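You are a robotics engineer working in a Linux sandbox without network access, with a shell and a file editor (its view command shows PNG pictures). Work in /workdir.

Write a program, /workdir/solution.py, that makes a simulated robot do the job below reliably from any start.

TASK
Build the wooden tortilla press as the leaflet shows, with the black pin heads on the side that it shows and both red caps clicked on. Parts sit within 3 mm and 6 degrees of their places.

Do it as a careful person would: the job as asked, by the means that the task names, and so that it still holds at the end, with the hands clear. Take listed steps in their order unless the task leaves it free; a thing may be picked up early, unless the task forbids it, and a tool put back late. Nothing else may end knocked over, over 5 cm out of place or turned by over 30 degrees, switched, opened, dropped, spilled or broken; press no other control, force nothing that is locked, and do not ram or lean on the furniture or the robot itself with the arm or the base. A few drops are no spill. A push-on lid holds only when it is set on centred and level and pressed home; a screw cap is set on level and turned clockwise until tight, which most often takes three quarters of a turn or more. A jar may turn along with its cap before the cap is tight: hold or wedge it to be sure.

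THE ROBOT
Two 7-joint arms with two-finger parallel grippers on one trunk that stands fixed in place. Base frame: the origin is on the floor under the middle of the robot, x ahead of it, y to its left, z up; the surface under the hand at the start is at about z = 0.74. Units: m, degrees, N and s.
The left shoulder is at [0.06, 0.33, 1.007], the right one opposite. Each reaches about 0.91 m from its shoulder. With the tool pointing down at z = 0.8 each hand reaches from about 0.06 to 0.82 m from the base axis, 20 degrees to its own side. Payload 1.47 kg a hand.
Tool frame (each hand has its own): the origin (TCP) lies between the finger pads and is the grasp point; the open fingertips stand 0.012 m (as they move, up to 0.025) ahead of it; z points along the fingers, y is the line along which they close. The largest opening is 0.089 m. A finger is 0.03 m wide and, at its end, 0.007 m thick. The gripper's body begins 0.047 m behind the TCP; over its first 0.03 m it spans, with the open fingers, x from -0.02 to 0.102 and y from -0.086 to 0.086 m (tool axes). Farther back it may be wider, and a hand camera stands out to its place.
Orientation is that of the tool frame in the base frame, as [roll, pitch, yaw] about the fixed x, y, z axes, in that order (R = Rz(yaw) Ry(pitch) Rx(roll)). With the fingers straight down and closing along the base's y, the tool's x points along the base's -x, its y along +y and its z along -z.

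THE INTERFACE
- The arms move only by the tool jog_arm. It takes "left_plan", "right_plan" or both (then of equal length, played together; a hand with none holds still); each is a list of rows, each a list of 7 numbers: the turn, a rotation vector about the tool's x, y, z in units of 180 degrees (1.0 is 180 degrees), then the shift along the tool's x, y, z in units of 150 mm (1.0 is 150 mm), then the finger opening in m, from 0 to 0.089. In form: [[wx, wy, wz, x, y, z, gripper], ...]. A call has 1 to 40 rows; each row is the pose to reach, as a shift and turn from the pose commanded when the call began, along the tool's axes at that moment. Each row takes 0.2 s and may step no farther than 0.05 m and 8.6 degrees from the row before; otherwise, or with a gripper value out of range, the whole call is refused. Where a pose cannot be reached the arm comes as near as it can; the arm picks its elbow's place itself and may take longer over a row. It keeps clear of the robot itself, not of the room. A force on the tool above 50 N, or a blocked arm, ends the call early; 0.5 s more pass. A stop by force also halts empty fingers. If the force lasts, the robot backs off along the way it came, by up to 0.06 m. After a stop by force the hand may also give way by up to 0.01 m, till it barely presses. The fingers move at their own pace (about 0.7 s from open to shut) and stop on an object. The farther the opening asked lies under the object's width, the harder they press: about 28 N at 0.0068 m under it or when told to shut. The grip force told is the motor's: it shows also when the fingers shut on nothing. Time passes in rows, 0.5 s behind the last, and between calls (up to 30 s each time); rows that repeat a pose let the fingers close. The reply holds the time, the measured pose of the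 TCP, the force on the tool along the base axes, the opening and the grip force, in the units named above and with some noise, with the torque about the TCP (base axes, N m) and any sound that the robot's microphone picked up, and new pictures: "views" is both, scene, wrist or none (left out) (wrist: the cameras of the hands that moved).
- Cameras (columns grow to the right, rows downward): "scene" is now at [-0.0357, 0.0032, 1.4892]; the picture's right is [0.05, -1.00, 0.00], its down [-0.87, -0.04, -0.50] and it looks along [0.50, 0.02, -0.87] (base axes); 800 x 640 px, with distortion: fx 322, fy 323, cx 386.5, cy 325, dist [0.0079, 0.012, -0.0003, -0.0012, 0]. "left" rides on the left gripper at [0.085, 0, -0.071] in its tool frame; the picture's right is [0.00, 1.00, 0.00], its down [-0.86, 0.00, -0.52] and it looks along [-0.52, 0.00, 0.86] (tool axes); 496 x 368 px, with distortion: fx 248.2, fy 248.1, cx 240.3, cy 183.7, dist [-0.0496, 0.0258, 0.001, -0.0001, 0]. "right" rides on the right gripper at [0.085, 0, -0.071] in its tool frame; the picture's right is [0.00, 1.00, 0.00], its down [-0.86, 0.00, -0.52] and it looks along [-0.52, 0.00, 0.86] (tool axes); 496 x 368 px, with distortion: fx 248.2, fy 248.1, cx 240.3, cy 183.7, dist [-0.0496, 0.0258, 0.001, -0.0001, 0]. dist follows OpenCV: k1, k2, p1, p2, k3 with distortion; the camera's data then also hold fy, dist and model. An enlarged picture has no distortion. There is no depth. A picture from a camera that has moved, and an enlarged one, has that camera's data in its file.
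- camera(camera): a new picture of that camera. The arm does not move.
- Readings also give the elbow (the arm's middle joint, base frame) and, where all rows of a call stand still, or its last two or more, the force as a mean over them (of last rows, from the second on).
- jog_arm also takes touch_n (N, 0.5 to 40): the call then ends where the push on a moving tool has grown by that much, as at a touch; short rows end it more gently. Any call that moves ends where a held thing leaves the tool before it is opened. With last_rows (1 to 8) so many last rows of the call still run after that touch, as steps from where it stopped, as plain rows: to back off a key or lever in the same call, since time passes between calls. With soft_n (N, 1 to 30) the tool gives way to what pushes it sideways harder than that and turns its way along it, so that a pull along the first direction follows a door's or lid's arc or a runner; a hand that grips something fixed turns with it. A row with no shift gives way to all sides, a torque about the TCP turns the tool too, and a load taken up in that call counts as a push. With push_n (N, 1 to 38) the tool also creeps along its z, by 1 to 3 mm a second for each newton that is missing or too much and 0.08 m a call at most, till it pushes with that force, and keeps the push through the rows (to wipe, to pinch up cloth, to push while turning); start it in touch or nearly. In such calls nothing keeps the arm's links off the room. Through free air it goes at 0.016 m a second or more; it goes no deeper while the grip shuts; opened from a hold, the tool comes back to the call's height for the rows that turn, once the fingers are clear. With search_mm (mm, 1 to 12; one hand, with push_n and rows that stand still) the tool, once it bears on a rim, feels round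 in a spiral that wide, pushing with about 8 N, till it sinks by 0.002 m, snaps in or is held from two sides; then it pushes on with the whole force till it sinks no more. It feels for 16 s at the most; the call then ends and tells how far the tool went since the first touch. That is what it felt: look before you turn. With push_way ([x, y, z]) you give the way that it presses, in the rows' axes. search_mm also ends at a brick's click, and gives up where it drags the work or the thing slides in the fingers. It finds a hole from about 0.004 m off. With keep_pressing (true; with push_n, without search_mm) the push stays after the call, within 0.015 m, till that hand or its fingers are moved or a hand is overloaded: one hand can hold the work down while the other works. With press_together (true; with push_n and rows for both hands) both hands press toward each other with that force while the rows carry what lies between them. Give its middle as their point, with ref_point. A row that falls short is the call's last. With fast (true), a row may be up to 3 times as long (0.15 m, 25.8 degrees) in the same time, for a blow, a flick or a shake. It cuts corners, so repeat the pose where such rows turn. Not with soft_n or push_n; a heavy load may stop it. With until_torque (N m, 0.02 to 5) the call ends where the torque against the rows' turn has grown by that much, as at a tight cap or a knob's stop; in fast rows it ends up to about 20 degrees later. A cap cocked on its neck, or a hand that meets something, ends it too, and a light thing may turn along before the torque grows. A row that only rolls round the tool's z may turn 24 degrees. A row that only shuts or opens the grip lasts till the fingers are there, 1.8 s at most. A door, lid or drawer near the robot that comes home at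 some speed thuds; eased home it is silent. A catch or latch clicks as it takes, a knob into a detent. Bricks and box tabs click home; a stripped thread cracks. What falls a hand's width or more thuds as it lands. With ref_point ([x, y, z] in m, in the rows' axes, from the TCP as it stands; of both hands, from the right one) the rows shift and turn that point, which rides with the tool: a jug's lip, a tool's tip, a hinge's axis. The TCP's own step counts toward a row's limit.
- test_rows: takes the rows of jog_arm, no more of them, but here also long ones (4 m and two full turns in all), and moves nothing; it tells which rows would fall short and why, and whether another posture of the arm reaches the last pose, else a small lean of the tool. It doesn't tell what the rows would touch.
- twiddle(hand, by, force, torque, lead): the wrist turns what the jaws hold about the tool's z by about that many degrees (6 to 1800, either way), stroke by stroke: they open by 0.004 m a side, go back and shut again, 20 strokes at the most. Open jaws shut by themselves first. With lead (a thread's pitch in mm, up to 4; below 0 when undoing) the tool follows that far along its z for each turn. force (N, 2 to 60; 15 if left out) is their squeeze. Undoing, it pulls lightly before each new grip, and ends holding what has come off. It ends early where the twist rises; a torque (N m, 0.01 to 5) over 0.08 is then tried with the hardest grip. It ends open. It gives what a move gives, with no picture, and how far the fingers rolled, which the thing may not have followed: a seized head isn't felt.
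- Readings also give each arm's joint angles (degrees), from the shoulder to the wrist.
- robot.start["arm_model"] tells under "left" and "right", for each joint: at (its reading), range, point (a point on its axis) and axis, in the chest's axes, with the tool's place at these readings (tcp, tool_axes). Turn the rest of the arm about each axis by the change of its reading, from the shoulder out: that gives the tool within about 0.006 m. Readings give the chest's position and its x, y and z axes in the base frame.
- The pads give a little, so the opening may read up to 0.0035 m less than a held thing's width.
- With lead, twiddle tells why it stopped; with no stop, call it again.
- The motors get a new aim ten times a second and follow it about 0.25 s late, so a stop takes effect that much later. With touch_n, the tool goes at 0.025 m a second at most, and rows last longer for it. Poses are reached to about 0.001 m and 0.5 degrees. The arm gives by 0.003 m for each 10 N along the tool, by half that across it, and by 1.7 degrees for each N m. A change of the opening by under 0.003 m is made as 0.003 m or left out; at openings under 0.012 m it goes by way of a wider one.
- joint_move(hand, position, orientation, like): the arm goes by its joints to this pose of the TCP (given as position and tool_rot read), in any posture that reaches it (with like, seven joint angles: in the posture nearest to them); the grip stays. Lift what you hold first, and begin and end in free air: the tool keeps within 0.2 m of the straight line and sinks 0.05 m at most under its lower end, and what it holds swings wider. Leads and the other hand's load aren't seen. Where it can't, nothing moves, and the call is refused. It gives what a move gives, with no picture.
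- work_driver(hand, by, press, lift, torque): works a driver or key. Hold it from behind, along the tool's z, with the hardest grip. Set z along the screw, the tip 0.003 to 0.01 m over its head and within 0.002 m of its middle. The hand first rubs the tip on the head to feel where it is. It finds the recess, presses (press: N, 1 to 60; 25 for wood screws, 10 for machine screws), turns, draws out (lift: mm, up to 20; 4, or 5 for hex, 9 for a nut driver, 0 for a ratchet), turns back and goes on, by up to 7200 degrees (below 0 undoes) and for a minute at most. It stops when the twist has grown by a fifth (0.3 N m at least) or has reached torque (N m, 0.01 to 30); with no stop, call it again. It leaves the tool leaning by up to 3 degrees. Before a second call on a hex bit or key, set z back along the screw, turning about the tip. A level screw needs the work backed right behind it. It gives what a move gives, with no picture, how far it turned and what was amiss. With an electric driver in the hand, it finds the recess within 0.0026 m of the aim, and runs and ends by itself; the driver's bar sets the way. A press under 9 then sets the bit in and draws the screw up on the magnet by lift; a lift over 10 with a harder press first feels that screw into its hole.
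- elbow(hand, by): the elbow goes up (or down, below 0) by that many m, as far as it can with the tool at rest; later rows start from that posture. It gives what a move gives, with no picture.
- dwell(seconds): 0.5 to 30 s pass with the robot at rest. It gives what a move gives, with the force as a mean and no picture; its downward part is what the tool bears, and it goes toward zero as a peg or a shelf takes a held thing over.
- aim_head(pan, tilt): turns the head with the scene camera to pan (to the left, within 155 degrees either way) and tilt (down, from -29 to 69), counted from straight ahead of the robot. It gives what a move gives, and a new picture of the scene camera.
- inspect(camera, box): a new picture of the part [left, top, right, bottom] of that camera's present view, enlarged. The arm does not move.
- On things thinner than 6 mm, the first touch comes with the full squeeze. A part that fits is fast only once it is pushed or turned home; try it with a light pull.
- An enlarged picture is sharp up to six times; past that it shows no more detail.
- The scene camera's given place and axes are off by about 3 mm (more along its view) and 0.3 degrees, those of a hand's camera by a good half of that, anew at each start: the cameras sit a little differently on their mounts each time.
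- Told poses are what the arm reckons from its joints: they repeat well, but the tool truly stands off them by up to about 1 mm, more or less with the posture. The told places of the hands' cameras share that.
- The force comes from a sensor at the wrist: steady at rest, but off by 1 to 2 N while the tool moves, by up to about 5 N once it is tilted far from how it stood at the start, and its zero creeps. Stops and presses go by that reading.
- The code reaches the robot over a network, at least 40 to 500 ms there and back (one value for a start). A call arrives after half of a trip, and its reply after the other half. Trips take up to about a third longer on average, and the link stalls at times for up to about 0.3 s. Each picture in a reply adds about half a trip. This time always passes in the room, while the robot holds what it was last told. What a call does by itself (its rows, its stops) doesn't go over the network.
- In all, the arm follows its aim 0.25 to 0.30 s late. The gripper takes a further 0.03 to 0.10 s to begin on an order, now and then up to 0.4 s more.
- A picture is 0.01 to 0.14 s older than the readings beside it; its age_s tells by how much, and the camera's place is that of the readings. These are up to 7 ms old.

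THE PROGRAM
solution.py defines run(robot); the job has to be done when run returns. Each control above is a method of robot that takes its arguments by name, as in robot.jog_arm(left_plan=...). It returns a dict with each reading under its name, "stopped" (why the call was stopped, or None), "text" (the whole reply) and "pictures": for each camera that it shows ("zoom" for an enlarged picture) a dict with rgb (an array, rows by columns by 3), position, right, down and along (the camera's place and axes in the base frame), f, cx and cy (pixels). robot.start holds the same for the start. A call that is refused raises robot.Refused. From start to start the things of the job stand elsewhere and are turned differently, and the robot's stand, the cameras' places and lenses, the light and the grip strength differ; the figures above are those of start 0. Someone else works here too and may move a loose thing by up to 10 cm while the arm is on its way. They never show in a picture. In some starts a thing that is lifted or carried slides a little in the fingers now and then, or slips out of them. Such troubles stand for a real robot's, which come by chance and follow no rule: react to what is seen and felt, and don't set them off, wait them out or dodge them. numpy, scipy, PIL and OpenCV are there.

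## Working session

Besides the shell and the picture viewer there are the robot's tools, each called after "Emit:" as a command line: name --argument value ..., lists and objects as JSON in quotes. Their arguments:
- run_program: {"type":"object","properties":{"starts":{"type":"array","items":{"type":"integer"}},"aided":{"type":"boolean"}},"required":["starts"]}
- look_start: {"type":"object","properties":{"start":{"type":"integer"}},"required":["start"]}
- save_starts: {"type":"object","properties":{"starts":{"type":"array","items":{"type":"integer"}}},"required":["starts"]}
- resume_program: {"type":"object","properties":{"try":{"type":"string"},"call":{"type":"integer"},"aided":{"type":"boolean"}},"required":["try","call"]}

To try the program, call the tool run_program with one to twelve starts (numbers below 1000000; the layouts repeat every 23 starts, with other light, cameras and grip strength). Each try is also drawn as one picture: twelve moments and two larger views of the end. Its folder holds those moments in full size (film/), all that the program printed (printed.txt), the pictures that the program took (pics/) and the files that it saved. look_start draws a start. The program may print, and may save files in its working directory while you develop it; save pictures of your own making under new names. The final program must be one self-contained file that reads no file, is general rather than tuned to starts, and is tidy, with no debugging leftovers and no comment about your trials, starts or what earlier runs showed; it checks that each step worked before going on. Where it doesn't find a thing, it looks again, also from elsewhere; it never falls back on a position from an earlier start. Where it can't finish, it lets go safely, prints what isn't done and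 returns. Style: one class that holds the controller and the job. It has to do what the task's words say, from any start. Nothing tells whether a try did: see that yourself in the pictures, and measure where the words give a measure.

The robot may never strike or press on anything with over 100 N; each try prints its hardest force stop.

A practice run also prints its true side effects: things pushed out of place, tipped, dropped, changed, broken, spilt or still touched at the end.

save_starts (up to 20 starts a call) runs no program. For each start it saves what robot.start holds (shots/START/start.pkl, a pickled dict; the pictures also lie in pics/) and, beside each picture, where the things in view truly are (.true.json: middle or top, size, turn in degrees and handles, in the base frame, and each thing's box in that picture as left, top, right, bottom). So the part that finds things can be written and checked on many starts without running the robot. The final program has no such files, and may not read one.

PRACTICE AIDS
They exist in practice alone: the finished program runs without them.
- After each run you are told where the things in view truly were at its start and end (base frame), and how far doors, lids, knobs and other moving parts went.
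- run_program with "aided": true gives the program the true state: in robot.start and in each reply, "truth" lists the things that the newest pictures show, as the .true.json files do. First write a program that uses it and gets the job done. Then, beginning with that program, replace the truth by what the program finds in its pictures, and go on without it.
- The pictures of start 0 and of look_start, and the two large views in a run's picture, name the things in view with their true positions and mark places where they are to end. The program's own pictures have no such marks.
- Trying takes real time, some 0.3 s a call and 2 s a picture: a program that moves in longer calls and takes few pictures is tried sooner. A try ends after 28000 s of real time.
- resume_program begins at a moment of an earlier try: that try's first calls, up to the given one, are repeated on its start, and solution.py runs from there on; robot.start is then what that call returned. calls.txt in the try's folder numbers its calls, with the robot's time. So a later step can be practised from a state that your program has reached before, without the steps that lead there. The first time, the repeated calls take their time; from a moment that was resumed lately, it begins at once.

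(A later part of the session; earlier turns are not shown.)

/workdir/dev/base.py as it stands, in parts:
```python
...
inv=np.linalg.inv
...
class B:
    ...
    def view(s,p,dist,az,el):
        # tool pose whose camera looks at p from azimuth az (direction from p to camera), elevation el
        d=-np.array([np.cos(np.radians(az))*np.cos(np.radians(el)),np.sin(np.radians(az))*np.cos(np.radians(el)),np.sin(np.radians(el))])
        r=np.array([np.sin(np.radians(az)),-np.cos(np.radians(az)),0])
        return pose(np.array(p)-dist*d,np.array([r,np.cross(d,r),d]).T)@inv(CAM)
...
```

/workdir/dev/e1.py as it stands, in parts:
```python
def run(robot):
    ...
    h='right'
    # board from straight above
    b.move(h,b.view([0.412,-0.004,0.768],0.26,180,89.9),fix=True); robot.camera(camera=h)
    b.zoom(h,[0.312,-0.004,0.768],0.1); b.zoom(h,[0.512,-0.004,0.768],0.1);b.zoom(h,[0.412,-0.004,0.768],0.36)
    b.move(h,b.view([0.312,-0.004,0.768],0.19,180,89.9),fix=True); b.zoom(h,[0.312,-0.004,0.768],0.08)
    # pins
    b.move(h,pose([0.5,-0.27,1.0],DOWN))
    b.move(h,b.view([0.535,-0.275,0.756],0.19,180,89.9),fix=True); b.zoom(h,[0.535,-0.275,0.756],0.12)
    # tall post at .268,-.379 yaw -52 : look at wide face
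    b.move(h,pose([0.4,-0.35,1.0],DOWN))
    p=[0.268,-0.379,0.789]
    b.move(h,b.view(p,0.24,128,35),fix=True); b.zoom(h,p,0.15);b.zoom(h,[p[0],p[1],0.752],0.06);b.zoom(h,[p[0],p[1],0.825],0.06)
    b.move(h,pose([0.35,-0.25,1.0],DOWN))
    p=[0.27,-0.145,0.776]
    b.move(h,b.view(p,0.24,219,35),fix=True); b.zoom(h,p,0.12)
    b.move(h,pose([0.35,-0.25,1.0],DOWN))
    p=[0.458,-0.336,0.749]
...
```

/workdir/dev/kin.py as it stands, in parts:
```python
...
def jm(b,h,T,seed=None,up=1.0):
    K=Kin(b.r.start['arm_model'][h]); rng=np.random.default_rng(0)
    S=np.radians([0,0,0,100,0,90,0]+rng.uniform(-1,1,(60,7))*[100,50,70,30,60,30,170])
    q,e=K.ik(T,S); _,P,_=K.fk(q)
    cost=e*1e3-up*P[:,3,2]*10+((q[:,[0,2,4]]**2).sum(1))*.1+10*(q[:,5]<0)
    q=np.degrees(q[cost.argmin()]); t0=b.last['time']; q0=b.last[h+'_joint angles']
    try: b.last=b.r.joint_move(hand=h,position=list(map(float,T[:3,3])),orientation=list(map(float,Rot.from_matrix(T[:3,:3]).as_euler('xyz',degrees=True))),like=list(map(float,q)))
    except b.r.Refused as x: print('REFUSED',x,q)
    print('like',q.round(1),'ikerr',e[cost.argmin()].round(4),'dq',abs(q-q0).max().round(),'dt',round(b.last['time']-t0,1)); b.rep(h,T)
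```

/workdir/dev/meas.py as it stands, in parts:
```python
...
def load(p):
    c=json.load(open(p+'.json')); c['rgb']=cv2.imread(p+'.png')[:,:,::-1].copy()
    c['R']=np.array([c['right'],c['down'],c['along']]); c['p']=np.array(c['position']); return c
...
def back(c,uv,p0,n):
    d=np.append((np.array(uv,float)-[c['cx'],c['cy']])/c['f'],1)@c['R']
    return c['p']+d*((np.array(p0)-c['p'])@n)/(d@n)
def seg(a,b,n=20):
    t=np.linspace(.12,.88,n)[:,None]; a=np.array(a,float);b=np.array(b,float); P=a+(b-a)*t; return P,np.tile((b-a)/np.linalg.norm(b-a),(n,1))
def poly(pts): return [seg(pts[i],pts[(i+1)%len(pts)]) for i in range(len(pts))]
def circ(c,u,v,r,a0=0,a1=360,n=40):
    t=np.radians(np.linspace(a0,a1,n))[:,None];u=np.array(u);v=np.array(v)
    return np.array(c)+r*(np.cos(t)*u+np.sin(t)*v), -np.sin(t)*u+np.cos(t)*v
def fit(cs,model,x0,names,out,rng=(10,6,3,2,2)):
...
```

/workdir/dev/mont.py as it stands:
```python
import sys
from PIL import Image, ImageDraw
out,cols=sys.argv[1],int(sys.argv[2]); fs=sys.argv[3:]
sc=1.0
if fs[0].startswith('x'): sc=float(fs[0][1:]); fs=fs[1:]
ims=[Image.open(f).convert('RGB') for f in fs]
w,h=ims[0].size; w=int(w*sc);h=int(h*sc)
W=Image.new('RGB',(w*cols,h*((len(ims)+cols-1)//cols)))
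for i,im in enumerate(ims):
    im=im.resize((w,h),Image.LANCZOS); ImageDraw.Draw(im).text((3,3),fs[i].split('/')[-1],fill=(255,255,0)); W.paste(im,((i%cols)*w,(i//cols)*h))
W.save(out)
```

View /workdir/pics/m.png

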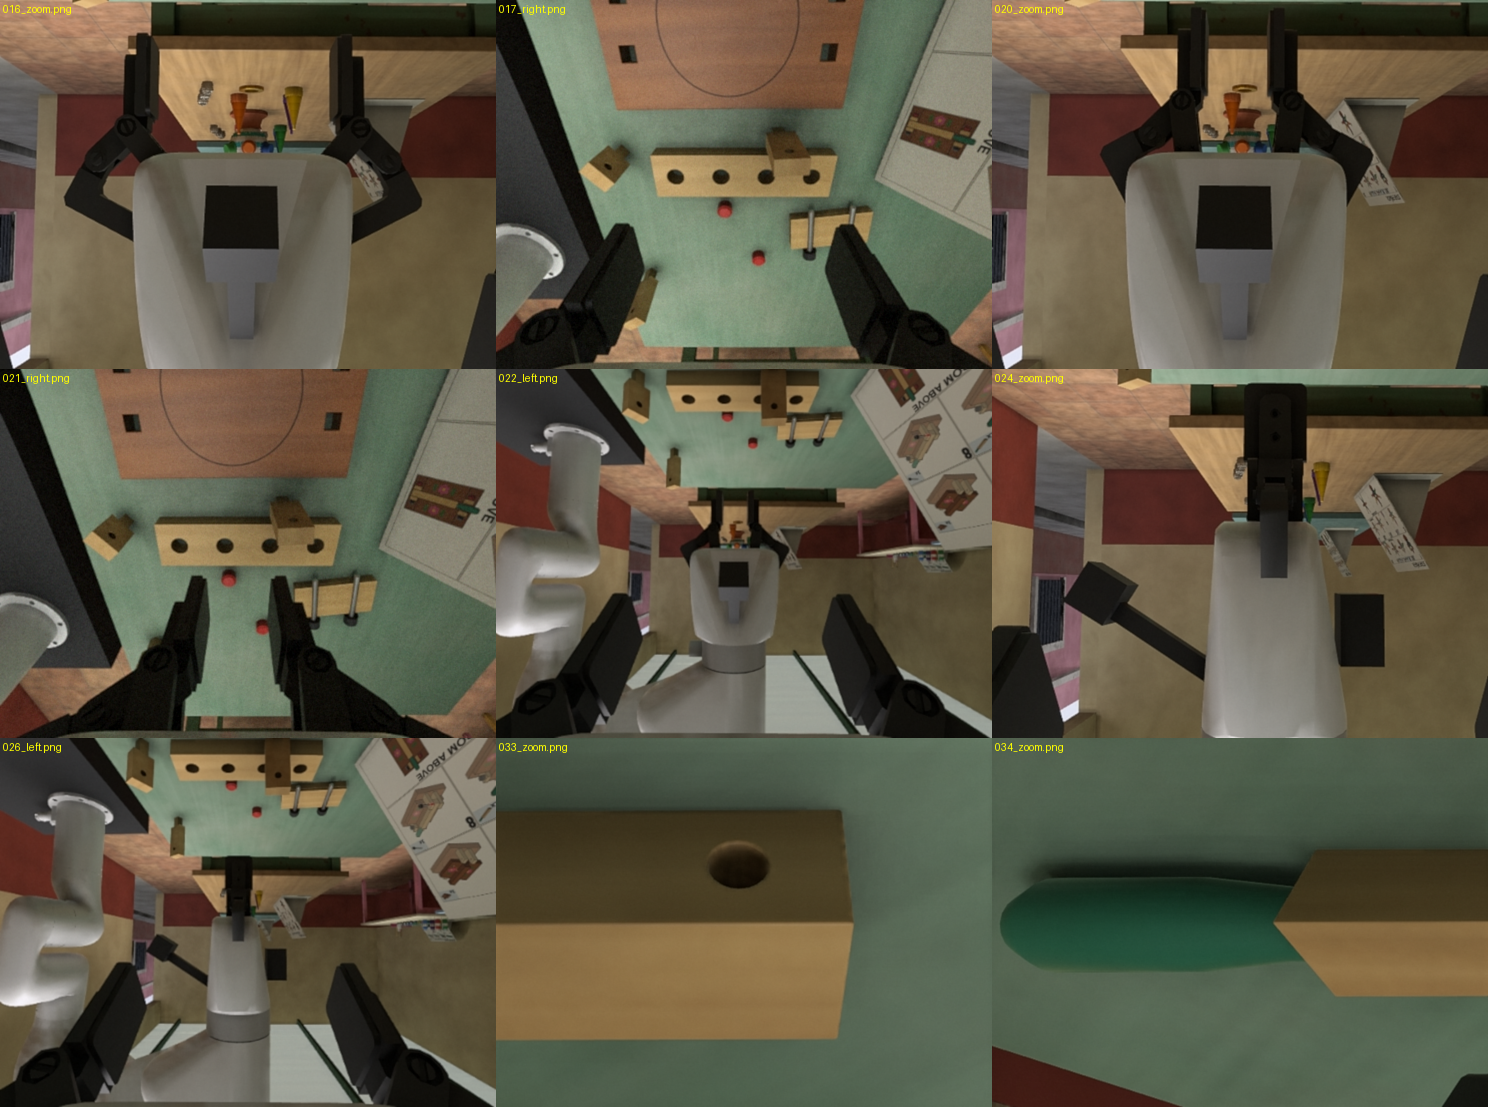

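```bash
cd /workdir/dev; cat > m2.py <<'E'
from meas import *
D='/workdir/runs/005_start0/pics/%03d_zoom'
def show(c,T,pts,n,off):
    for name,uv,o in pts:
        P=back(c,uv,T[:3,3]+T[:3,:3]@np.array(n)*o,T[:3,:3]@n); print('  ',name,((P-T[:3,3])@T[:3,:3]*1000).round(1))
DOWN=np.diag([-1.,1,-1])
T=np.eye(4);T[:3,:3]=DOWN@Rot.from_euler('z',90,degrees=True).as_matrix();T[:3,3]=[.42,-.1002,.9702]
n=np.array([1.,0,0])
print('open');show(load(D%16),T,[('tip in',(151,34),.015),('tip out',(137,35),.015),('finger out',(127,56),.015),('knuckle',(115,122),.016),('kn2',(85,157),.015),('elbow',(65,198),.007),('body corner',(150,155),.02),('body',(133,195),.0),('body2',(143,360),0),('cam',(203,248),.102)],n,0)
print('30');show(load(D%20),T,[('tip in',(208,9),.015),('tip out',(197,9),.015),('finger out',(186,32),.015),('knuckle',(175,97),.016),('kn2',(140,122),.015),('elbow',(109,155),.007),('tip in r',(283,9),.015)],n,0)
T[:3,:3]=DOWN;T[:3,3]=[.4197,-.0997,.9702];n=np.array([0,1.,0])
print('side');show(load(D%24),T,[('tip',(253,14),.02),('tip',(313,14),.02),('body',(222,158),.035),('body',(323,158),.035),('body',(210,355),.0),('body',(355,355),.0),('box',(343,226),.02),('box',(392,226),.02),('box',(392,297),.02),('cam',(105,193),.014),('cam',(73,232),.014),('cam',(112,256),.014),('cam',(145,215),.014),('stalk',(212,298),0)],n,0)
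def lever(x,i):
    return [seg((-131,-15,24),(-131,15,24)),seg((-131,-15,24),(-131,-15,0)),seg((-131,-15,24),(-85,-15,24)),seg((-131,15,24),(-85,15,24)),seg((-131,-15,0),(-85,-15,0)),circ((-131+x[4],-15,x[5]),(1,0,0),(0,0,1),x[6]/2)]
fit([load(D%33)],lever,[435.5,445,738.5,47,16,12,10],['hx','hz','dia'],'lever',rng=(18,14,10,6,3,2))
D='/workdir/runs/004_start0/pics/%03d_zoom'
def lid(x,i):
    e=x[10];a=x[5];h=x[6];w=x[4]/2
    E=poly([(-96,w,44),(e,w,44),(e,-w,44),(-96,-w,44)])
    E+=[seg((e,80,h),(a,80,h)),seg((e,-80,h),(a,-80,h)),seg((a,80,h),(a,20,h)),seg((e,80,h),(e,20,h))]
    if i==0: E+=[seg((a,-80,h),(a,-20,h)),seg((e,-80,h),(e,-20,h))]
    else: E+=[circ((-96+x[7],x[4]/2,x[8]),(1,0,0),(0,0,1),x[9]/2),seg((-96,x[4]/2,h),(-60,x[4]/2,h)),seg((-96,x[4]/2,h),(-96,x[4]/2,44))]
    return E
fit([load(D%i) for i in (40,44,45)],lid,[465.5,207.5,738,1,30,-60,20,14,32,10,90],['rib','plate0','plateh','hx','hz','dia','end'],'lid',rng=(14,10,6,3,2))
fit([load(D%i) for i in (40,)],lid,[465.5,207.5,738,1,30,-60,20,14,32,10,90],['rib','plate0','plateh','hx','hz','dia','end'],'lid',rng=(14,10,6,3,2))
E
python m2.py; cd ..; python -c "
import cv2,numpy as np
I=[cv2.imread(f'pics/{n}.png') for n in ('lever','lid')]+[cv2.imread('runs/004_start0/pics/%03d_zoom.png'%i) for i in (17,34)]
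I=[cv2.resize(i,None,fx=1.6,fy=1.6,interpolation=cv2.INTER_CUBIC) for i in I]
cv2.imwrite('pics/m.png',np.vstack([np.hstack(I[:2]),np.hstack(I[2:])]))"
```

```text
open
   tip in [ 15.  -45.9  11.3]
   tip out [ 15.  -52.5  10.8]
   finger out [ 15.  -57.1   0.6]
   knuckle [ 16.  -61.9 -31.2]
   kn2 [ 15.  -75.7 -47.6]
   elbow [  7.  -86.9 -66.4]
   body corner [ 20.  -44.6 -47.1]
   body [ -0.  -55.8 -64.7]
   body2 [  -0.   -49.6 -143.5]
   cam [102.  -14.2 -85.5]
30
   tip in [ 15.  -19.4  23. ]
   tip out [ 15.  -24.6  23. ]
   finger out [ 15.  -29.7  11.8]
   knuckle [ 16.  -34.4 -19.5]
   kn2 [ 15.  -50.7 -31.2]
   elbow [  7.  -66.6 -45.9]
   tip in r [15.  16.3 23.1]
side
   tip [17.1 20.  25.6]
   tip [-13.5  20.   25.6]
   body [ 30.2  35.  -49.6]
   body [-17.3  35.  -49.5]
   body [  39.2   -0.  -148.4]
   body [ -35.8   -0.  -148.3]
   box [-28.   20.  -81.6]
   box [-52.1  20.  -81.5]
   box [ -51.6   20.  -115.9]
   cam [ 91.5  14.  -65.4]
   cam [106.9  14.  -85. ]
   cam [ 87.   14.  -96.8]
   cam [ 71.   14.  -76.4]
   stalk [  38.5   -0.  -119.5]
lever {'x': 435.22, 'y': 448.03, 'z': 736.76, 'yaw': 47.25, 'hx': 17.11, 'hz': 11.81, 'dia': 9.95} med 0.2737743037007526
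lid {'x': 465.33, 'y': 207.37, 'z': 737.66, 'yaw': 1.16, 'rib': 29.65, 'plate0': -63.8, 'plateh': 19.74, 'hx': 13.95, 'hz': 32.02, 'dia': 9.04, 'end': 88.94} med 0.20993739422568214
lid {'x': 457.36, 'y': 207.2, 'z': 716.11, 'yaw': 0.9, 'rib': 32.04, 'plate0': -55.73, 'plateh': 40.66, 'hx': 14.0, 'hz': 32.0, 'dia': 10.0, 'end': 104.7} med 0.09888422924042493
```

View /workdir/pics/m.png

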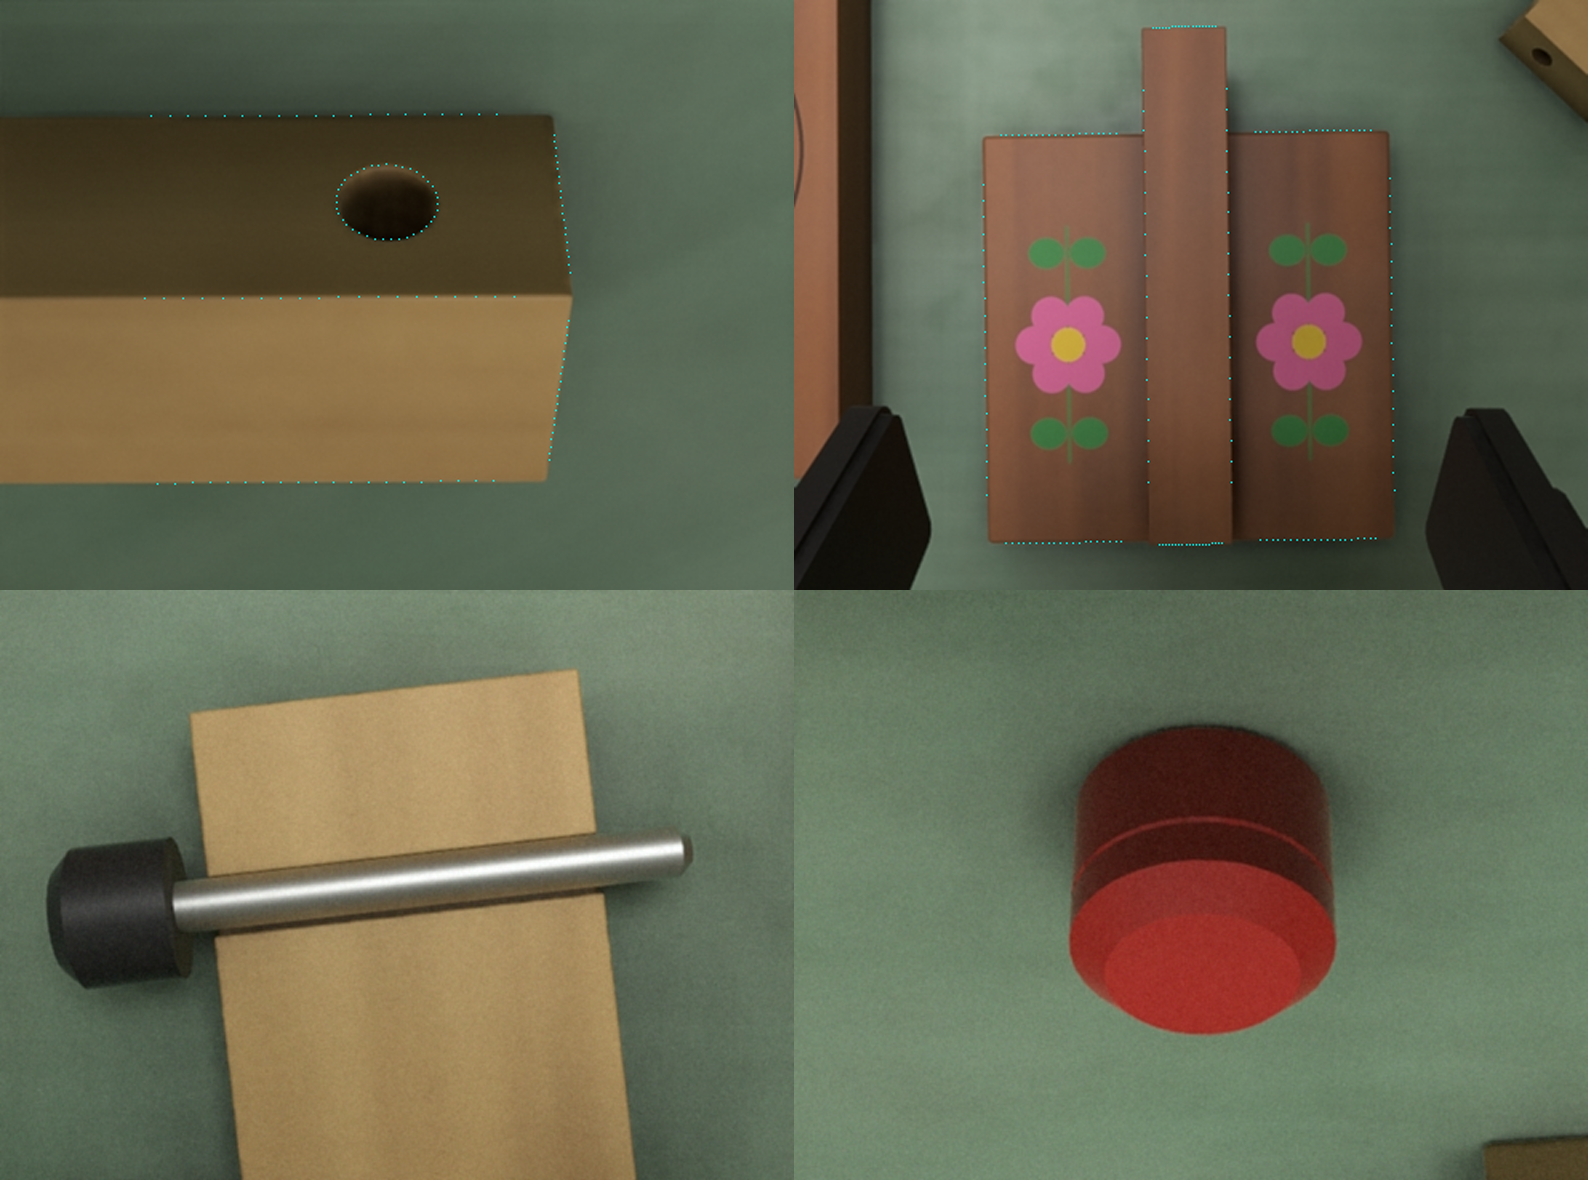

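```bash
cd /workdir/dev; cat > m3.py <<'E'
from meas import *
import pickle
n=np.array([0,0,1.])
c=load('/workdir/runs/001_start0/pics/001_zoom')
for uv in [(64,541),(662,593)]: print('bottom',back(c,uv,(0,0,.742),n)*1000)
for z in (1.0,1.005): print('top',[back(c,uv,(0,0,z),n)*1000 for uv in [(40,48),(750,95)]])
c=load('/workdir/runs/001_start0/pics/007_zoom')
for uv in [(254,179),(259,245),(264,316),(270,392),(254,392),(288,392)]: print('block hole',back(c,uv,(0,0,.766),n)*1000)
c=load('/workdir/shots/1/pics/000_scene')
def f(x,y): return (100+(x-900)/1.5,90+(y+29)/1.5)
for uv,z in [((1174,381),1.005),((1503,349),1.005),((1215,392),.742),((1214,460),.742),((1465,460),.742)]: print('leaf1',back(c,f(*uv),(0,0,z),n)*1000)
for uv in [(1555,229),(1680,466),(985,245),(902,440)]: print('table1',back(c,f(*uv),(0,0,.74),n)*1000)
for uv in [(1447,175),(1730,466)]: print('wall1',back(c,f(*uv),(0,0,0),n)*1000)
c=load('/workdir/shots/0/pics/000_scene')
for uv in [(213,187),(587,199),(668,407),(122,382)]: print('table0',back(c,uv,(0,0,.74),n)*1000)
for uv in [(165,562),(148,635),(266,100)]: print('wall0',back(c,uv,(0,0,0),n)*1000)
for uv in [(665,200),(760,395)]: print('table other',back(c,uv,(0,0,.74),n)*1000)
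E
python m3.py; cd ..; python dev/mont.py pics/m.png 2 runs/005_start0/pics/037_scene.png shots/5/pics/000_scene.png;  python dev/mont.py pics/m2.png 4 x0.8 shots/{5,1,10,13}/pics/000_{left,right}.png
```

```text
bottom [648.15 242.05 742.  ]
bottom [ 620.7  -180.68  742.  ]
top [array([ 807.63,  234.43, 1000.  ]), array([ 780.3 , -192.61, 1000.  ])]
top [array([ 799.01,  232.07, 1005.  ]), array([ 771.96, -190.61, 1005.  ])]
block hole [ 520.64 -165.31  766.  ]
block hole [ 462.51 -165.43  766.  ]
block hole [ 403.99 -165.29  766.  ]
block hole [ 345.53 -165.58  766.  ]
block hole [ 345.01 -155.02  766.  ]
block hole [ 346.11 -177.45  766.  ]
leaf1 [ 302.57  175.14 1005.  ]
leaf1 [ 335.11 -241.18 1005.  ]
leaf1 [449.07 189.95 742.  ]
leaf1 [316.7  176.63 742.  ]
leaf1 [ 300.29 -241.65  742.  ]
table1 [ 888.12 -596.55  740.  ]
table1 [ 276.8  -596.23  740.  ]
table1 [882.82 787.1  740.  ]
table1 [374.99 717.62 740.  ]
wall1 [2253.87 -737.03    0.  ]
wall1 [  563.88 -1335.79     0.  ]
table0 [924.57 666.15 740.  ]
table0 [ 925.19 -642.55  740.  ]
table0 [ 202.98 -644.46  740.  ]
table0 [200.66 659.07 740.  ]
wall0 [-249.09  824.32    0.  ]
wall0 [-451.73  803.47    0.  ]
wall0 [3054.45 1222.71    0.  ]
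table other [ 933.09 -909.4   740.  ]
table other [ 242.99 -874.52  740.  ]
```

View /workdir/pics/m.png

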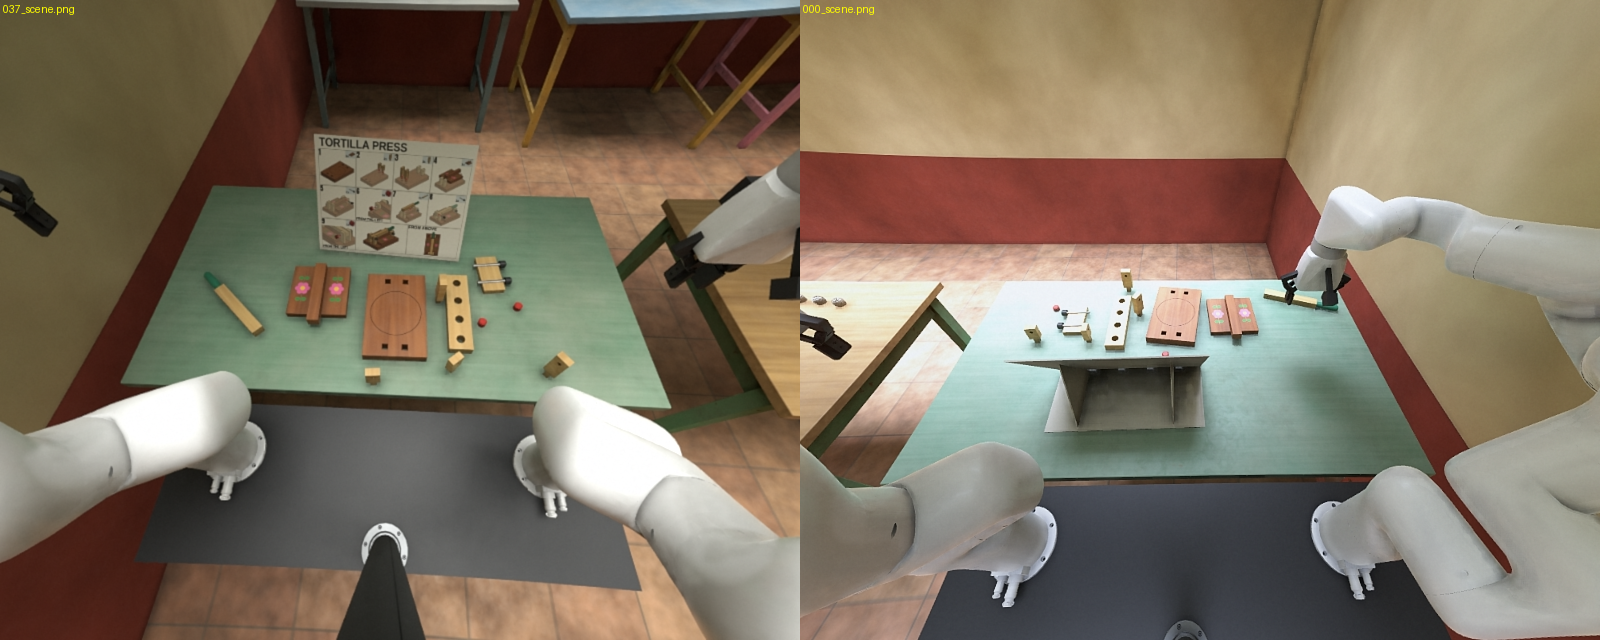

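View /workdir/pics/m2.png

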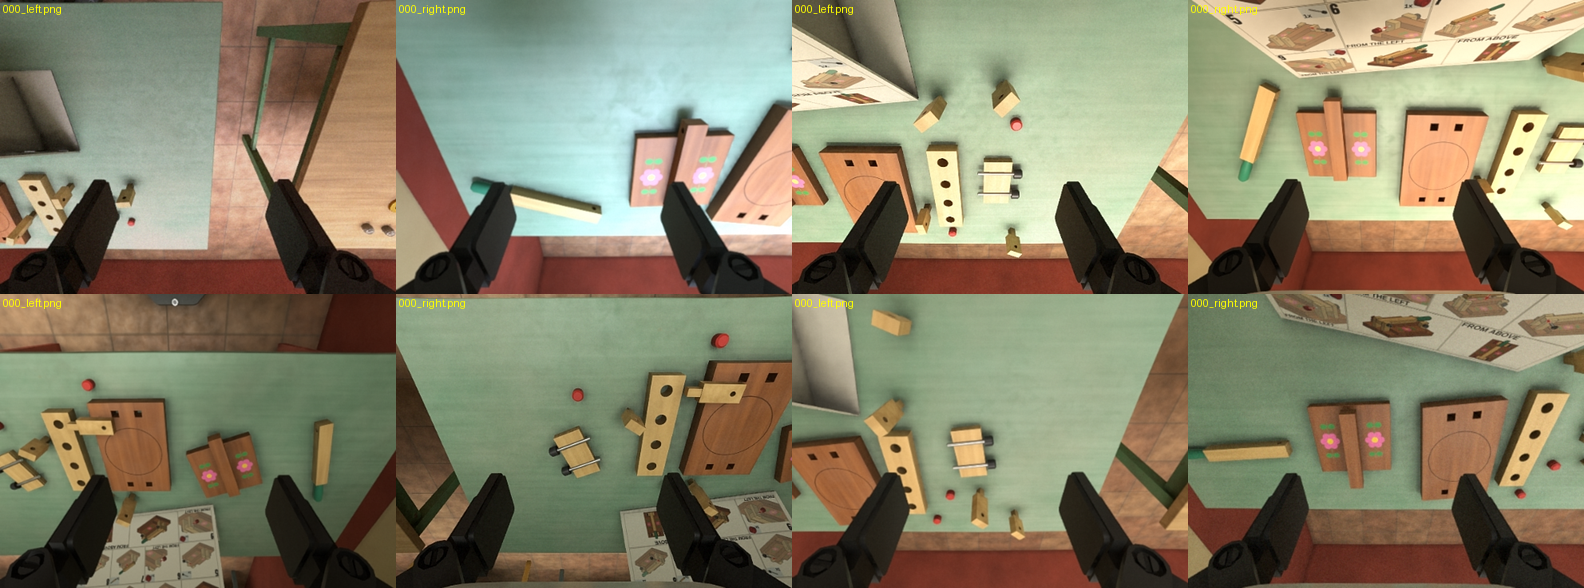

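```bash
cd /workdir/dev; cat > geo.py <<'E'
"""Builds the wooden tortilla press with both arms.

Every part is known by its shape. The cameras find the parts by fitting these shapes to the
pictures, an arm model picks grips and paths that touch nothing else, and each joint is aimed
by measuring the held part and its seat in the same picture. Lengths are in m unless marked.
"""
import itertools
from types import SimpleNamespace as Record

import cv2
import numpy as np
from scipy.ndimage import map_coordinates
from scipy.spatial.transform import Rotation

MM = 1e-3
TABLE = 0.74
HANDS = ("left", "right")
X, Y, Z = np.eye(3)
GREEN, PALE, BROWN, RED, DARK, GREY, TEAL = range(7)


# ---------------------------------------------------------------- poses

def shift(x=0.0, y=0.0, z=0.0):
    pose = np.eye(4)
    pose[:3, 3] = x, y, z
    return pose


def turn(axis, degrees):
    pose = np.eye(4)
    pose[:3, :3] = Rotation.from_rotvec(unit(axis) * np.radians(degrees)).as_matrix()
    return pose


def frame(origin, y, z):
    pose = shift(*origin)
    pose[:3, :3] = np.array([np.cross(y, z), y, z]).T
    return pose


def nudge(step):
    """The pose for a shift step[:3] and a rotation vector step[3:]."""
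    pose = shift(*step[:3])
    pose[:3, :3] = Rotation.from_rotvec(step[3:]).as_matrix()
    return pose


def between(a, b):
    """The shift and rotation vector that lead from pose a to pose b, in a's axes."""
    delta = inverse(a) @ b
    return np.concatenate([delta[:3, 3], Rotation.from_matrix(delta[:3, :3]).as_rotvec()])


def inverse(pose):
    return np.linalg.inv(pose)


def carry(pose, points):
    return points @ np.swapaxes(pose[..., :3, :3], -1, -2) + pose[..., None, :3, 3]


def length(v):
    return np.linalg.norm(v, axis=-1)


def unit(v):
    return np.asarray(v, float) / np.maximum(length(v), 1e-12)[..., None]


def spread(low, high, step):
    """The middles of equal pieces of the range, each about step long."""
    count = max(1, int(round((high - low) / step)))
    return low + (np.arange(count) + 0.5) * (high - low) / count


# ---------------------------------------------------------------- shapes (given in mm)
# A piece has a bounding box, edge points (place, direction, the normals on both sides, whether
# it is a crease), skin points (place, normal, colour) and hull points for collision checks.

def edge_points(places, along, side_a, side_b, crease=True):
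    columns = [np.broadcast_to(c, np.shape(places)) for c in (places, along, side_a, side_b)]
    return np.column_stack(columns + [np.full(len(places), float(crease))])


def block(xs, ys, zs, colour, pose=np.eye(4)):
    bounds = np.array([xs, ys, zs], float)
    middle, half = bounds.mean(1), (bounds[:, 1] - bounds[:, 0]) / 2
    edges, skin, hull = [], [], []
    for i, j, k in ((0, 1, 2), (1, 2, 0), (2, 0, 1)):
        u, v, w = np.eye(3)[[i, j, k]]
        run = spread(-half[i], half[i], max(2.0, half[i] / 14))[:, None] * u
        for a, b in itertools.product((-1, 1), repeat=2):
            edges.append(edge_points(middle + run + a * half * v + b * half * w, u, a * v, b * w))
        step = max(5.0, half.max() / 6)
        face = [a * v + b * w for a in spread(-half[j], half[j], step)
                for b in spread(-half[k], half[k], step)]
        rim = [a * half * v + b * half * w for a in np.linspace(-1, 1, int(half[j] / 9) + 2)
               for b in np.linspace(-1, 1, int(half[k] / 9) + 2)]
        for sign in (-1, 1):
            skin += [[*(middle + sign * half * u + p), *(sign * u), colour] for p in face]
            hull += [middle + sign * half * u + p for p in rim]
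    edges, skin = np.vstack(edges), np.array(skin)
    edges[:, :12] = (edges[:, :12].reshape(-1, 4, 3) @ pose[:3, :3].T).reshape(-1, 12)
    skin[:, :6] = (skin[:, :6].reshape(-1, 2, 3) @ pose[:3, :3].T).reshape(-1, 6)
    return Record(pose=pose @ shift(*middle * MM), half=half * MM, edges=edges, skin=skin,
                  hull=np.unique(np.round(hull, 3), axis=0) @ pose[:3, :3].T)


def lathe(profile, colour, axis=Z, foot=(0, 0, 0)):
    """A turned piece; the profile lists (height, radius) from one end to the other."""
    across = unit(np.cross(axis, Y))
    angles = np.radians(np.arange(0, 360, 7.5))[:, None]
    ring = lambda a: np.cos(a) * across + np.sin(a) * np.cross(axis, across)
    out, half_step = ring(angles), np.radians(3.75)
    path = np.array([(profile[0][0], 0), *profile, (profile[-1][0], 0)], float)
    slopes = unit(np.diff(path, axis=0))
    normal = lambda k, radial: slopes[k, 0] * radial - slopes[k, 1] * axis
    edges, skin, hull = [], [], []
    for k in range(len(slopes)):
        (h0, r0), (h1, r1) = path[k], path[k + 1]
        if k:
            crease = slopes[k] @ slopes[k - 1] < 0.9
            edges.append(edge_points(foot + h0 * axis + r0 * out, np.cross(axis, out),
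                                     normal(k - 1, out), normal(k, out), crease))
        span = length(path[k + 1] - path[k])
        for t in spread(0, 1, max(2.0, span / 24) / span) if h1 > h0 else []:
            places = foot + (h0 + t * (h1 - h0)) * axis + (r0 + t * (r1 - r0)) * out
            edges.append(edge_points(places, slopes[k, 0] * axis + slopes[k, 1] * out,
                                     normal(k, ring(angles - half_step)),
                                     normal(k, ring(angles + half_step)), False))
        for t in spread(0, 1, max(5.0, span / 8) / span):
            places = foot + (h0 + t * (h1 - h0)) * axis + (r0 + t * (r1 - r0)) * out[::4]
            skin.append(np.column_stack([places, normal(k, out[::4]), np.full(12, colour)]))
            hull.append(places[::2])
    low, high, radius = path[0, 0], path[-1, 0], path[:, 1].max()
    half = np.where(np.abs(axis) > 0.5, (high - low) / 2, radius)
    return Record(pose=shift(*(foot + axis * (low + high) / 2) * MM), half=half * MM,
                  edges=np.vstack(edges), skin=np.vstack(skin), hull=np.vstack(hull))


def round_mark(middle, normal, radius):
    u = unit(np.cross(normal, X))
    angles = np.radians(np.arange(0, 360, 15))[:, None]
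    out = np.cos(angles) * u + np.sin(angles) * np.cross(normal, u)
    return edge_points(middle + radius * out, np.cross(normal, out), normal, normal)


def square_mark(middle, half):
    run = spread(-half, half, 2.0)[:, None]
    return np.vstack([edge_points(middle + run * u + half * np.cross(Z, u), u, Z, Z)
                      for u in (X, Y, -X, -Y)])


def shape(pieces, marks=()):
    """Joins pieces and the outlines of holes in the first of them to one thing."""
    edges = np.vstack([p.edges for p in pieces] + list(marks))
    skin = np.vstack([p.skin for p in pieces])
    edge_of = [i for i, p in enumerate(pieces) for _ in p.edges]
    return Record(
        poses=np.array([p.pose for p in pieces]), halves=np.array([p.half for p in pieces]),
        edge=edges[:, :3] * MM, along=edges[:, 3:6], side_a=edges[:, 6:9], side_b=edges[:, 9:12],
        crease=edges[:, 12] > 0, edge_of=np.array(edge_of + [0] * (len(edges) - len(edge_of))),
        skin=skin[:, :3] * MM, normal=skin[:, 3:6], colour=skin[:, 6].astype(int),
        skin_of=np.array([i for i, p in enumerate(pieces) for _ in p.skin]),
        hull=np.vstack([p.hull for p in pieces]) * MM)


def bore(x, z, half_width):
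    return [round_mark(np.array([x, s * half_width, z]), s * Y, 4.7) for s in (-1, 1)]


def post(height, bore_height):
    return shape([block((-17, 17), (-9, 9), (24, height), PALE),
                  block((-7.5, 7.5), (-7.5, 7.5), (0, 24), PALE)], bore(0, bore_height, 9))


# The press's frame is the board's: x toward the hinge, the pin heads toward -y. Posts, lid and
# lever share these axes. A pin's z runs from under its head to its tip, a cap's into its mouth.
SHAPES = {
    "board": shape([block((-125, 125), (-80, 80), (0, 28), BROWN)],
                   [square_mark(np.array([x, y, 28]), 8.05)
                    for x in (-100, 100) for y in (-24.8, 24.8)]),
    "short post": post(72, 56),
    "tall post": post(98, 80),
    "lid": shape([block((-70, 114), (-15, 15), (20, 44), BROWN),
                  block((-78, 82), (-80, 80), (0, 20), BROWN)], bore(100, 32, 15)),
    "lever": shape([block((-117, 70), (-15, 15), (0, 24), PALE),
                    lathe([(70, 9), (95, 11.5), (132, 11.5), (141, 8), (145, 3)], TEAL, X,
                          (0, 0, 12))], bore(-100, 12, 15)),
    "pin": shape([lathe([(-18, 8), (-15, 11), (0, 11)], DARK),
                  lathe([(0, 4), (77.7, 4), (79, 2.7)], GREY)]),
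    "cap": shape([lathe([(0, 11), (15, 11), (18, 8)], RED)]),
    "block": shape([block((-115, 115), (-30, 30), (0, 26), PALE)],
                   [round_mark(np.array([x, 0, 26]), Z, 11.2) for x in (-87, -29, 29, 87)]),
    "rest": shape([block((-60, 60), (-30, 30), (0, 17), PALE)]),
    "leaflet": shape([block((-2, 0), (-210, 210), (0, 304), GREY, turn(Y, -30)),
                      block((-183, -2), (-210, 210), (0, 2), GREY)]),
}


def hand_boxes(opening):
    """Boxes (x, y, z ranges in mm, tool frame) that hold the gripper; its fingers come first."""
    inner = opening / MM / 2
    link = inner - 9
    tip = np.sqrt(55 ** 2 - link ** 2) - 30
    elbow = 74 - 0.1 * (tip - 12) + 0.55 * (inner - 22)
    sides = [((-15, 15), (inner, inner + 7), (tip - 38, tip)),
             ((-15, 15), (inner + 7, inner + 13), (tip - 38, tip - 10)),
             ((-17, 17), (inner, inner + 19), (tip - 62, tip - 34)),
             ((-17, 17), (inner + 19, inner + 37), (-75, tip - 48)),
             ((-8, 8), (40, elbow), (-90, tip - 63))]
    boxes = [(x, sorted(s * np.array(y)), z) for x, y, z in sides for s in (-1, 1)]
    boxes += [((-22, 28), (-56, 56), (-80, -48)), ((-38, 38), (-55, 55), (-150, -80)),
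              ((-53, -30), (-22, 22), (-118, -80)), ((70, 106), (-15, 15), (-99, -64)),
              ((36, 75), (-6, 6), (-122, -88))]
    return np.array(boxes, float) * MM


# ---------------------------------------------------------------- boxes and cameras

def solids(things):
    """The boxes of these things, as poses and half sizes."""
    if not things:
        return np.zeros((0, 4, 4)), np.zeros((0, 3))
    return (np.concatenate([t.pose @ t.shape.poses for t in things]),
            np.concatenate([t.shape.halves for t in things]))


def ray_entries(eye, points, poses, halves):
    """For each box and point: at which share of the way from the eye it is entered, or inf."""
    into = inverse(poses)
    start = carry(into, eye[None])
    way = carry(into, points) - start
    way[np.abs(way) < 1e-12] = 1e-12
    a, b = (-halves[:, None] - start) / way, (halves[:, None] - start) / way
    near, far = np.minimum(a, b).max(-1), np.maximum(a, b).min(-1)
    return np.where((near < far) & (far > 0), near, np.inf)


def project(view, points):
    """Pixels and depths of points in a view."""
    local = (points - view.pose[:3, 3]) @ view.pose[:3, :3]
    depth = local[..., 2]
    return local[..., :2] / np.maximum(depth, 1e-3)[..., None] * view.f + view.centre, depth


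def rays(view, pixels):
    """The ways along which pixels look, each one unit deep."""
    flat = (pixels - view.centre) / view.f
    return np.concatenate([flat, np.ones_like(flat[..., :1])], -1) @ view.pose[:3, :3].T
E
cat > util.py <<'E'
import json,pickle,glob
KIND={'press board':'board','short hinge post':'short post','tall lever post':'tall post','painted press lid':'lid','press lever':'lever','steel pin':'pin','red end cap':'cap','parts block':'block','pin rest':'rest','leaflet':'leaflet'}
np.set_printoptions(precision=3,suppress=True,linewidth=170)
def truth_things(tl):
    out=[]
    for t in tl:
        k=KIND[t['name']]; c=np.array(t['centre']); Rz=turn(Z,t['yaw']+90); C=shift(*c)
        if k=='pin':
            T=C@turn(Z,t['yaw']-90)@turn(Y,90)@shift(0,0,-.0305)
            b=[u for u in tl if u['name']=='press board']
            if b and (np.array(b[0]['centre'])-c)@T[:3,2]<0: T=C@turn(Z,t['yaw']+90)@turn(Y,90)@shift(0,0,-.0305)
        elif k=='leaflet': T=shift(c[0],c[1],TABLE)@turn(Z,t['yaw']-90)@shift(.0895)
        elif t['tilt']>45 and 'post' in k:
            flat=t['foot_top_z'][1]-t['foot_top_z'][0]<.025
            T=C@turn(Z,t['yaw'])@(turn(X,90)@np.eye(4) if flat else turn(Z,90)@turn(Y,90))@shift(0,0,-t['size'][2]/2)
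        else: T=C@Rz@shift({'lid':-.018,'lever':-.014}.get(k,0),0,-t['size'][2]/2)
        out.append(Record(kind=k,shape=SHAPES[k],pose=T))
    return out
def all_truth(n):
    seen={}
    for m in (n,n+23):
      for f in glob.glob(f'/workdir/shots/{m}/pics/*.true.json'):
        for t in json.load(open(f))['things']: seen[(t['name'],round(t['centre'][0],2),round(t['centre'][1],2))]=t
    return list(seen.values())
def load_pic(p):
    c=json.load(open(p+'.json')); c['rgb']=cv2.imread(p+'.png')[:,:,::-1].copy(); return c
E
cat > c1.py <<'E'
exec(open('geo.py').read());exec(open('util.py').read())
import os
def mk(c):
    rgb=c['rgb']
    if 'dist' in c:
        K=np.array([[c['f'],0,c['cx']],[0,c['fy'],c['cy']],[0,0,1]]);K2=K.copy();K2[1,1]=c['f']
        rgb=cv2.undistort(rgb,K,np.array(c['dist'],float),None,K2)
    return Record(rgb=rgb,pose=frame(c['position'],c['down'],c['along']),f=c['f'],centre=np.array([c['cx'],c['cy']]))
D={k:[] for k in range(7)}; 
for n in sorted(map(int,os.listdir('/workdir/shots'))):
    th=truth_things(all_truth(n%23)); P,H=solids(th)
    for cam in ('scene','left','right'):
        v=mk(load_pic(f'/workdir/shots/{n}/pics/000_{cam}')); im=v.rgb.astype(float)+4
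        L=np.log(im); f=np.stack([L[...,0]-L[...,1],L[...,2]-L[...,1],L[...,1]],-1)
        h,w=im.shape[:2]
        def get(p,own=None):
            u,d=project(v,p); ok=(u>0).all(1)&(u<[w-1,h-1 if cam=='scene' else 220]).all(1)&(d>0)&(ray_entries(v.pose[:3,3],p,P,H*.85).min(0)>1)
            u=np.round(u[ok]).astype(int); return f[u[:,1],u[:,0]],ok
        g=np.array([(x,y,TABLE) for x in np.arange(.25,.85,.02) for y in np.arange(-.5,.5,.02)])
        t=get(g)[0]; ref=np.median(t[t[:,0]<-.08],0); D[0].append(t-ref)
        if cam=='scene': print(n,ref,np.percentile(t[:,0],[10,50,90]))
        for x in th:
            p=carry(x.pose,x.shape.skin); nn=x.shape.normal@x.pose[:3,:3].T
            fr=(unit(v.pose[:3,3]-p)*nn).sum(1)>.35
            s,ok=get(p[fr])
            for k in range(1,7): D[k].append(s[x.shape.colour[fr][ok]==k]-ref)
W=np.full((800,1600,3),255,np.uint8)
col=[(0,200,0),(0,200,230),(20,70,150),(0,0,255),(0,0,0),(160,160,160),(200,150,0)]
rng=np.random.default_rng(0)
pts=[]
for k in range(7):
    a=np.vstack(D[k]); print(k,len(a),np.percentile(a,[10,50,90],axis=0).T.round(2).tolist())
    pts+=[(k,p) for p in a[rng.permutation(len(a))[:2500]]]
for i in rng.permutation(len(pts)):
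    k,p=pts[i]
    cv2.circle(W,(int(300+p[0]*250),int(300-p[1]*400)),1,col[k],-1); cv2.circle(W,(int(1100+p[0]*250),int(200-p[2]*250)),1,col[k],-1)
for a in np.arange(-1,2.1,.5):
    cv2.putText(W,str(a),(int(300+a*250),790),0,.5,(0,0,0));cv2.putText(W,str(a),(int(1100+a*250),790),0,.5,(0,0,0));cv2.putText(W,str(-a),(0,int(300+a*400)),0,.5,(0,0,0));cv2.putText(W,str(-a),(820,int(200+a*250)),0,.5,(0,0,0))
cv2.imwrite('/workdir/pics/m.png',W)
E
python c1.py
```

```text
0 [-0.164 -0.209  4.883] [-0.194 -0.152  0.064]
1 [-0.099 -0.253  5.242] [-0.119 -0.075  0.072]
2 [-0.132 -0.174  5.081] [-0.155 -0.124  0.073]
3 [-0.121 -0.248  4.997] [-0.146 -0.087  0.342]
4 [-0.191 -0.123  5.147] [-0.22  -0.188 -0.08 ]
5 [-0.17  -0.037  5.257] [-0.194 -0.148  0.027]
6 [-0.114 -0.237  4.875] [-0.135 -0.088  0.353]
7 [-0.152 -0.222  4.942] [-0.186 -0.145  0.035]
8 [-0.116 -0.226  4.952] [-0.136 -0.092  0.3  ]
9 [-0.166 -0.148  4.852] [-0.193 -0.154  0.027]
10 [-0.235 -0.223  4.7  ] [-0.268 -0.216  0.234]
11 [-0.135 -0.248  4.844] [-0.169 -0.123  0.062]
12 [-0.123 -0.253  4.787] [-0.148 -0.08   0.368]
13 [-0.149 -0.232  4.898] [-0.18  -0.142  0.034]
14 [-0.155 -0.19   4.909] [-0.188 -0.148  0.038]
15 [-0.136 -0.24   4.934] [-0.168 -0.102  0.31 ]
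16 [-0.131 -0.267  4.97 ] [-0.168 -0.117  0.061]
17 [-0.167 -0.19   4.963] [-0.201 -0.161  0.021]
18 [-0.157 -0.204  4.956] [-0.193 -0.129  0.255]
19 [-0.171 -0.185  4.984] [-0.2   -0.161  0.027]
20 [-0.128 -0.207  4.927] [-0.159 -0.098  0.334]
21 [-0.098 -0.297  4.97 ] [-0.106 -0.056  0.332]
22 [-0.121 -0.218  4.898] [-0.155 -0.111  0.069]
23 [-0.151 -0.201  4.875] [-0.184 -0.139  0.071]
24 [-0.126 -0.216  5.094] [-0.156 -0.118  0.058]
29 [-0.142 -0.227  4.844] [-0.17  -0.11   0.327]
33 [-0.172 -0.211  4.828] [-0.2   -0.144  0.283]
34 [-0.094 -0.329  4.727] [-0.068 -0.027  0.182]
0 55127 [[-0.03, 0.02, 0.38], [-0.12, -0.0, 0.04], [-0.61, -0.03, 0.18]]
1 27142 [[0.16, 0.33, 0.4], [-0.39, -0.24, -0.05], [-0.71, -0.25, 0.26]]
2 15189 [[0.36, 0.53, 0.61], [-0.33, -0.17, -0.05], [-1.13, -0.39, -0.11]]
3 3443 [[0.23, 0.95, 1.15], [-0.08, 0.06, 0.12], [-1.2, -0.57, -0.08]]
4 2411 [[0.03, 0.13, 0.26], [-0.13, 0.05, 0.16], [-1.4, -0.7, 0.08]]
5 7357 [[0.11, 0.2, 0.31], [-0.14, 0.02, 0.12], [-0.55, 0.0, 0.3]]
6 2340 [[-0.59, -0.37, 0.36], [-0.27, -0.13, -0.06], [-0.69, -0.27, 0.1]]
```

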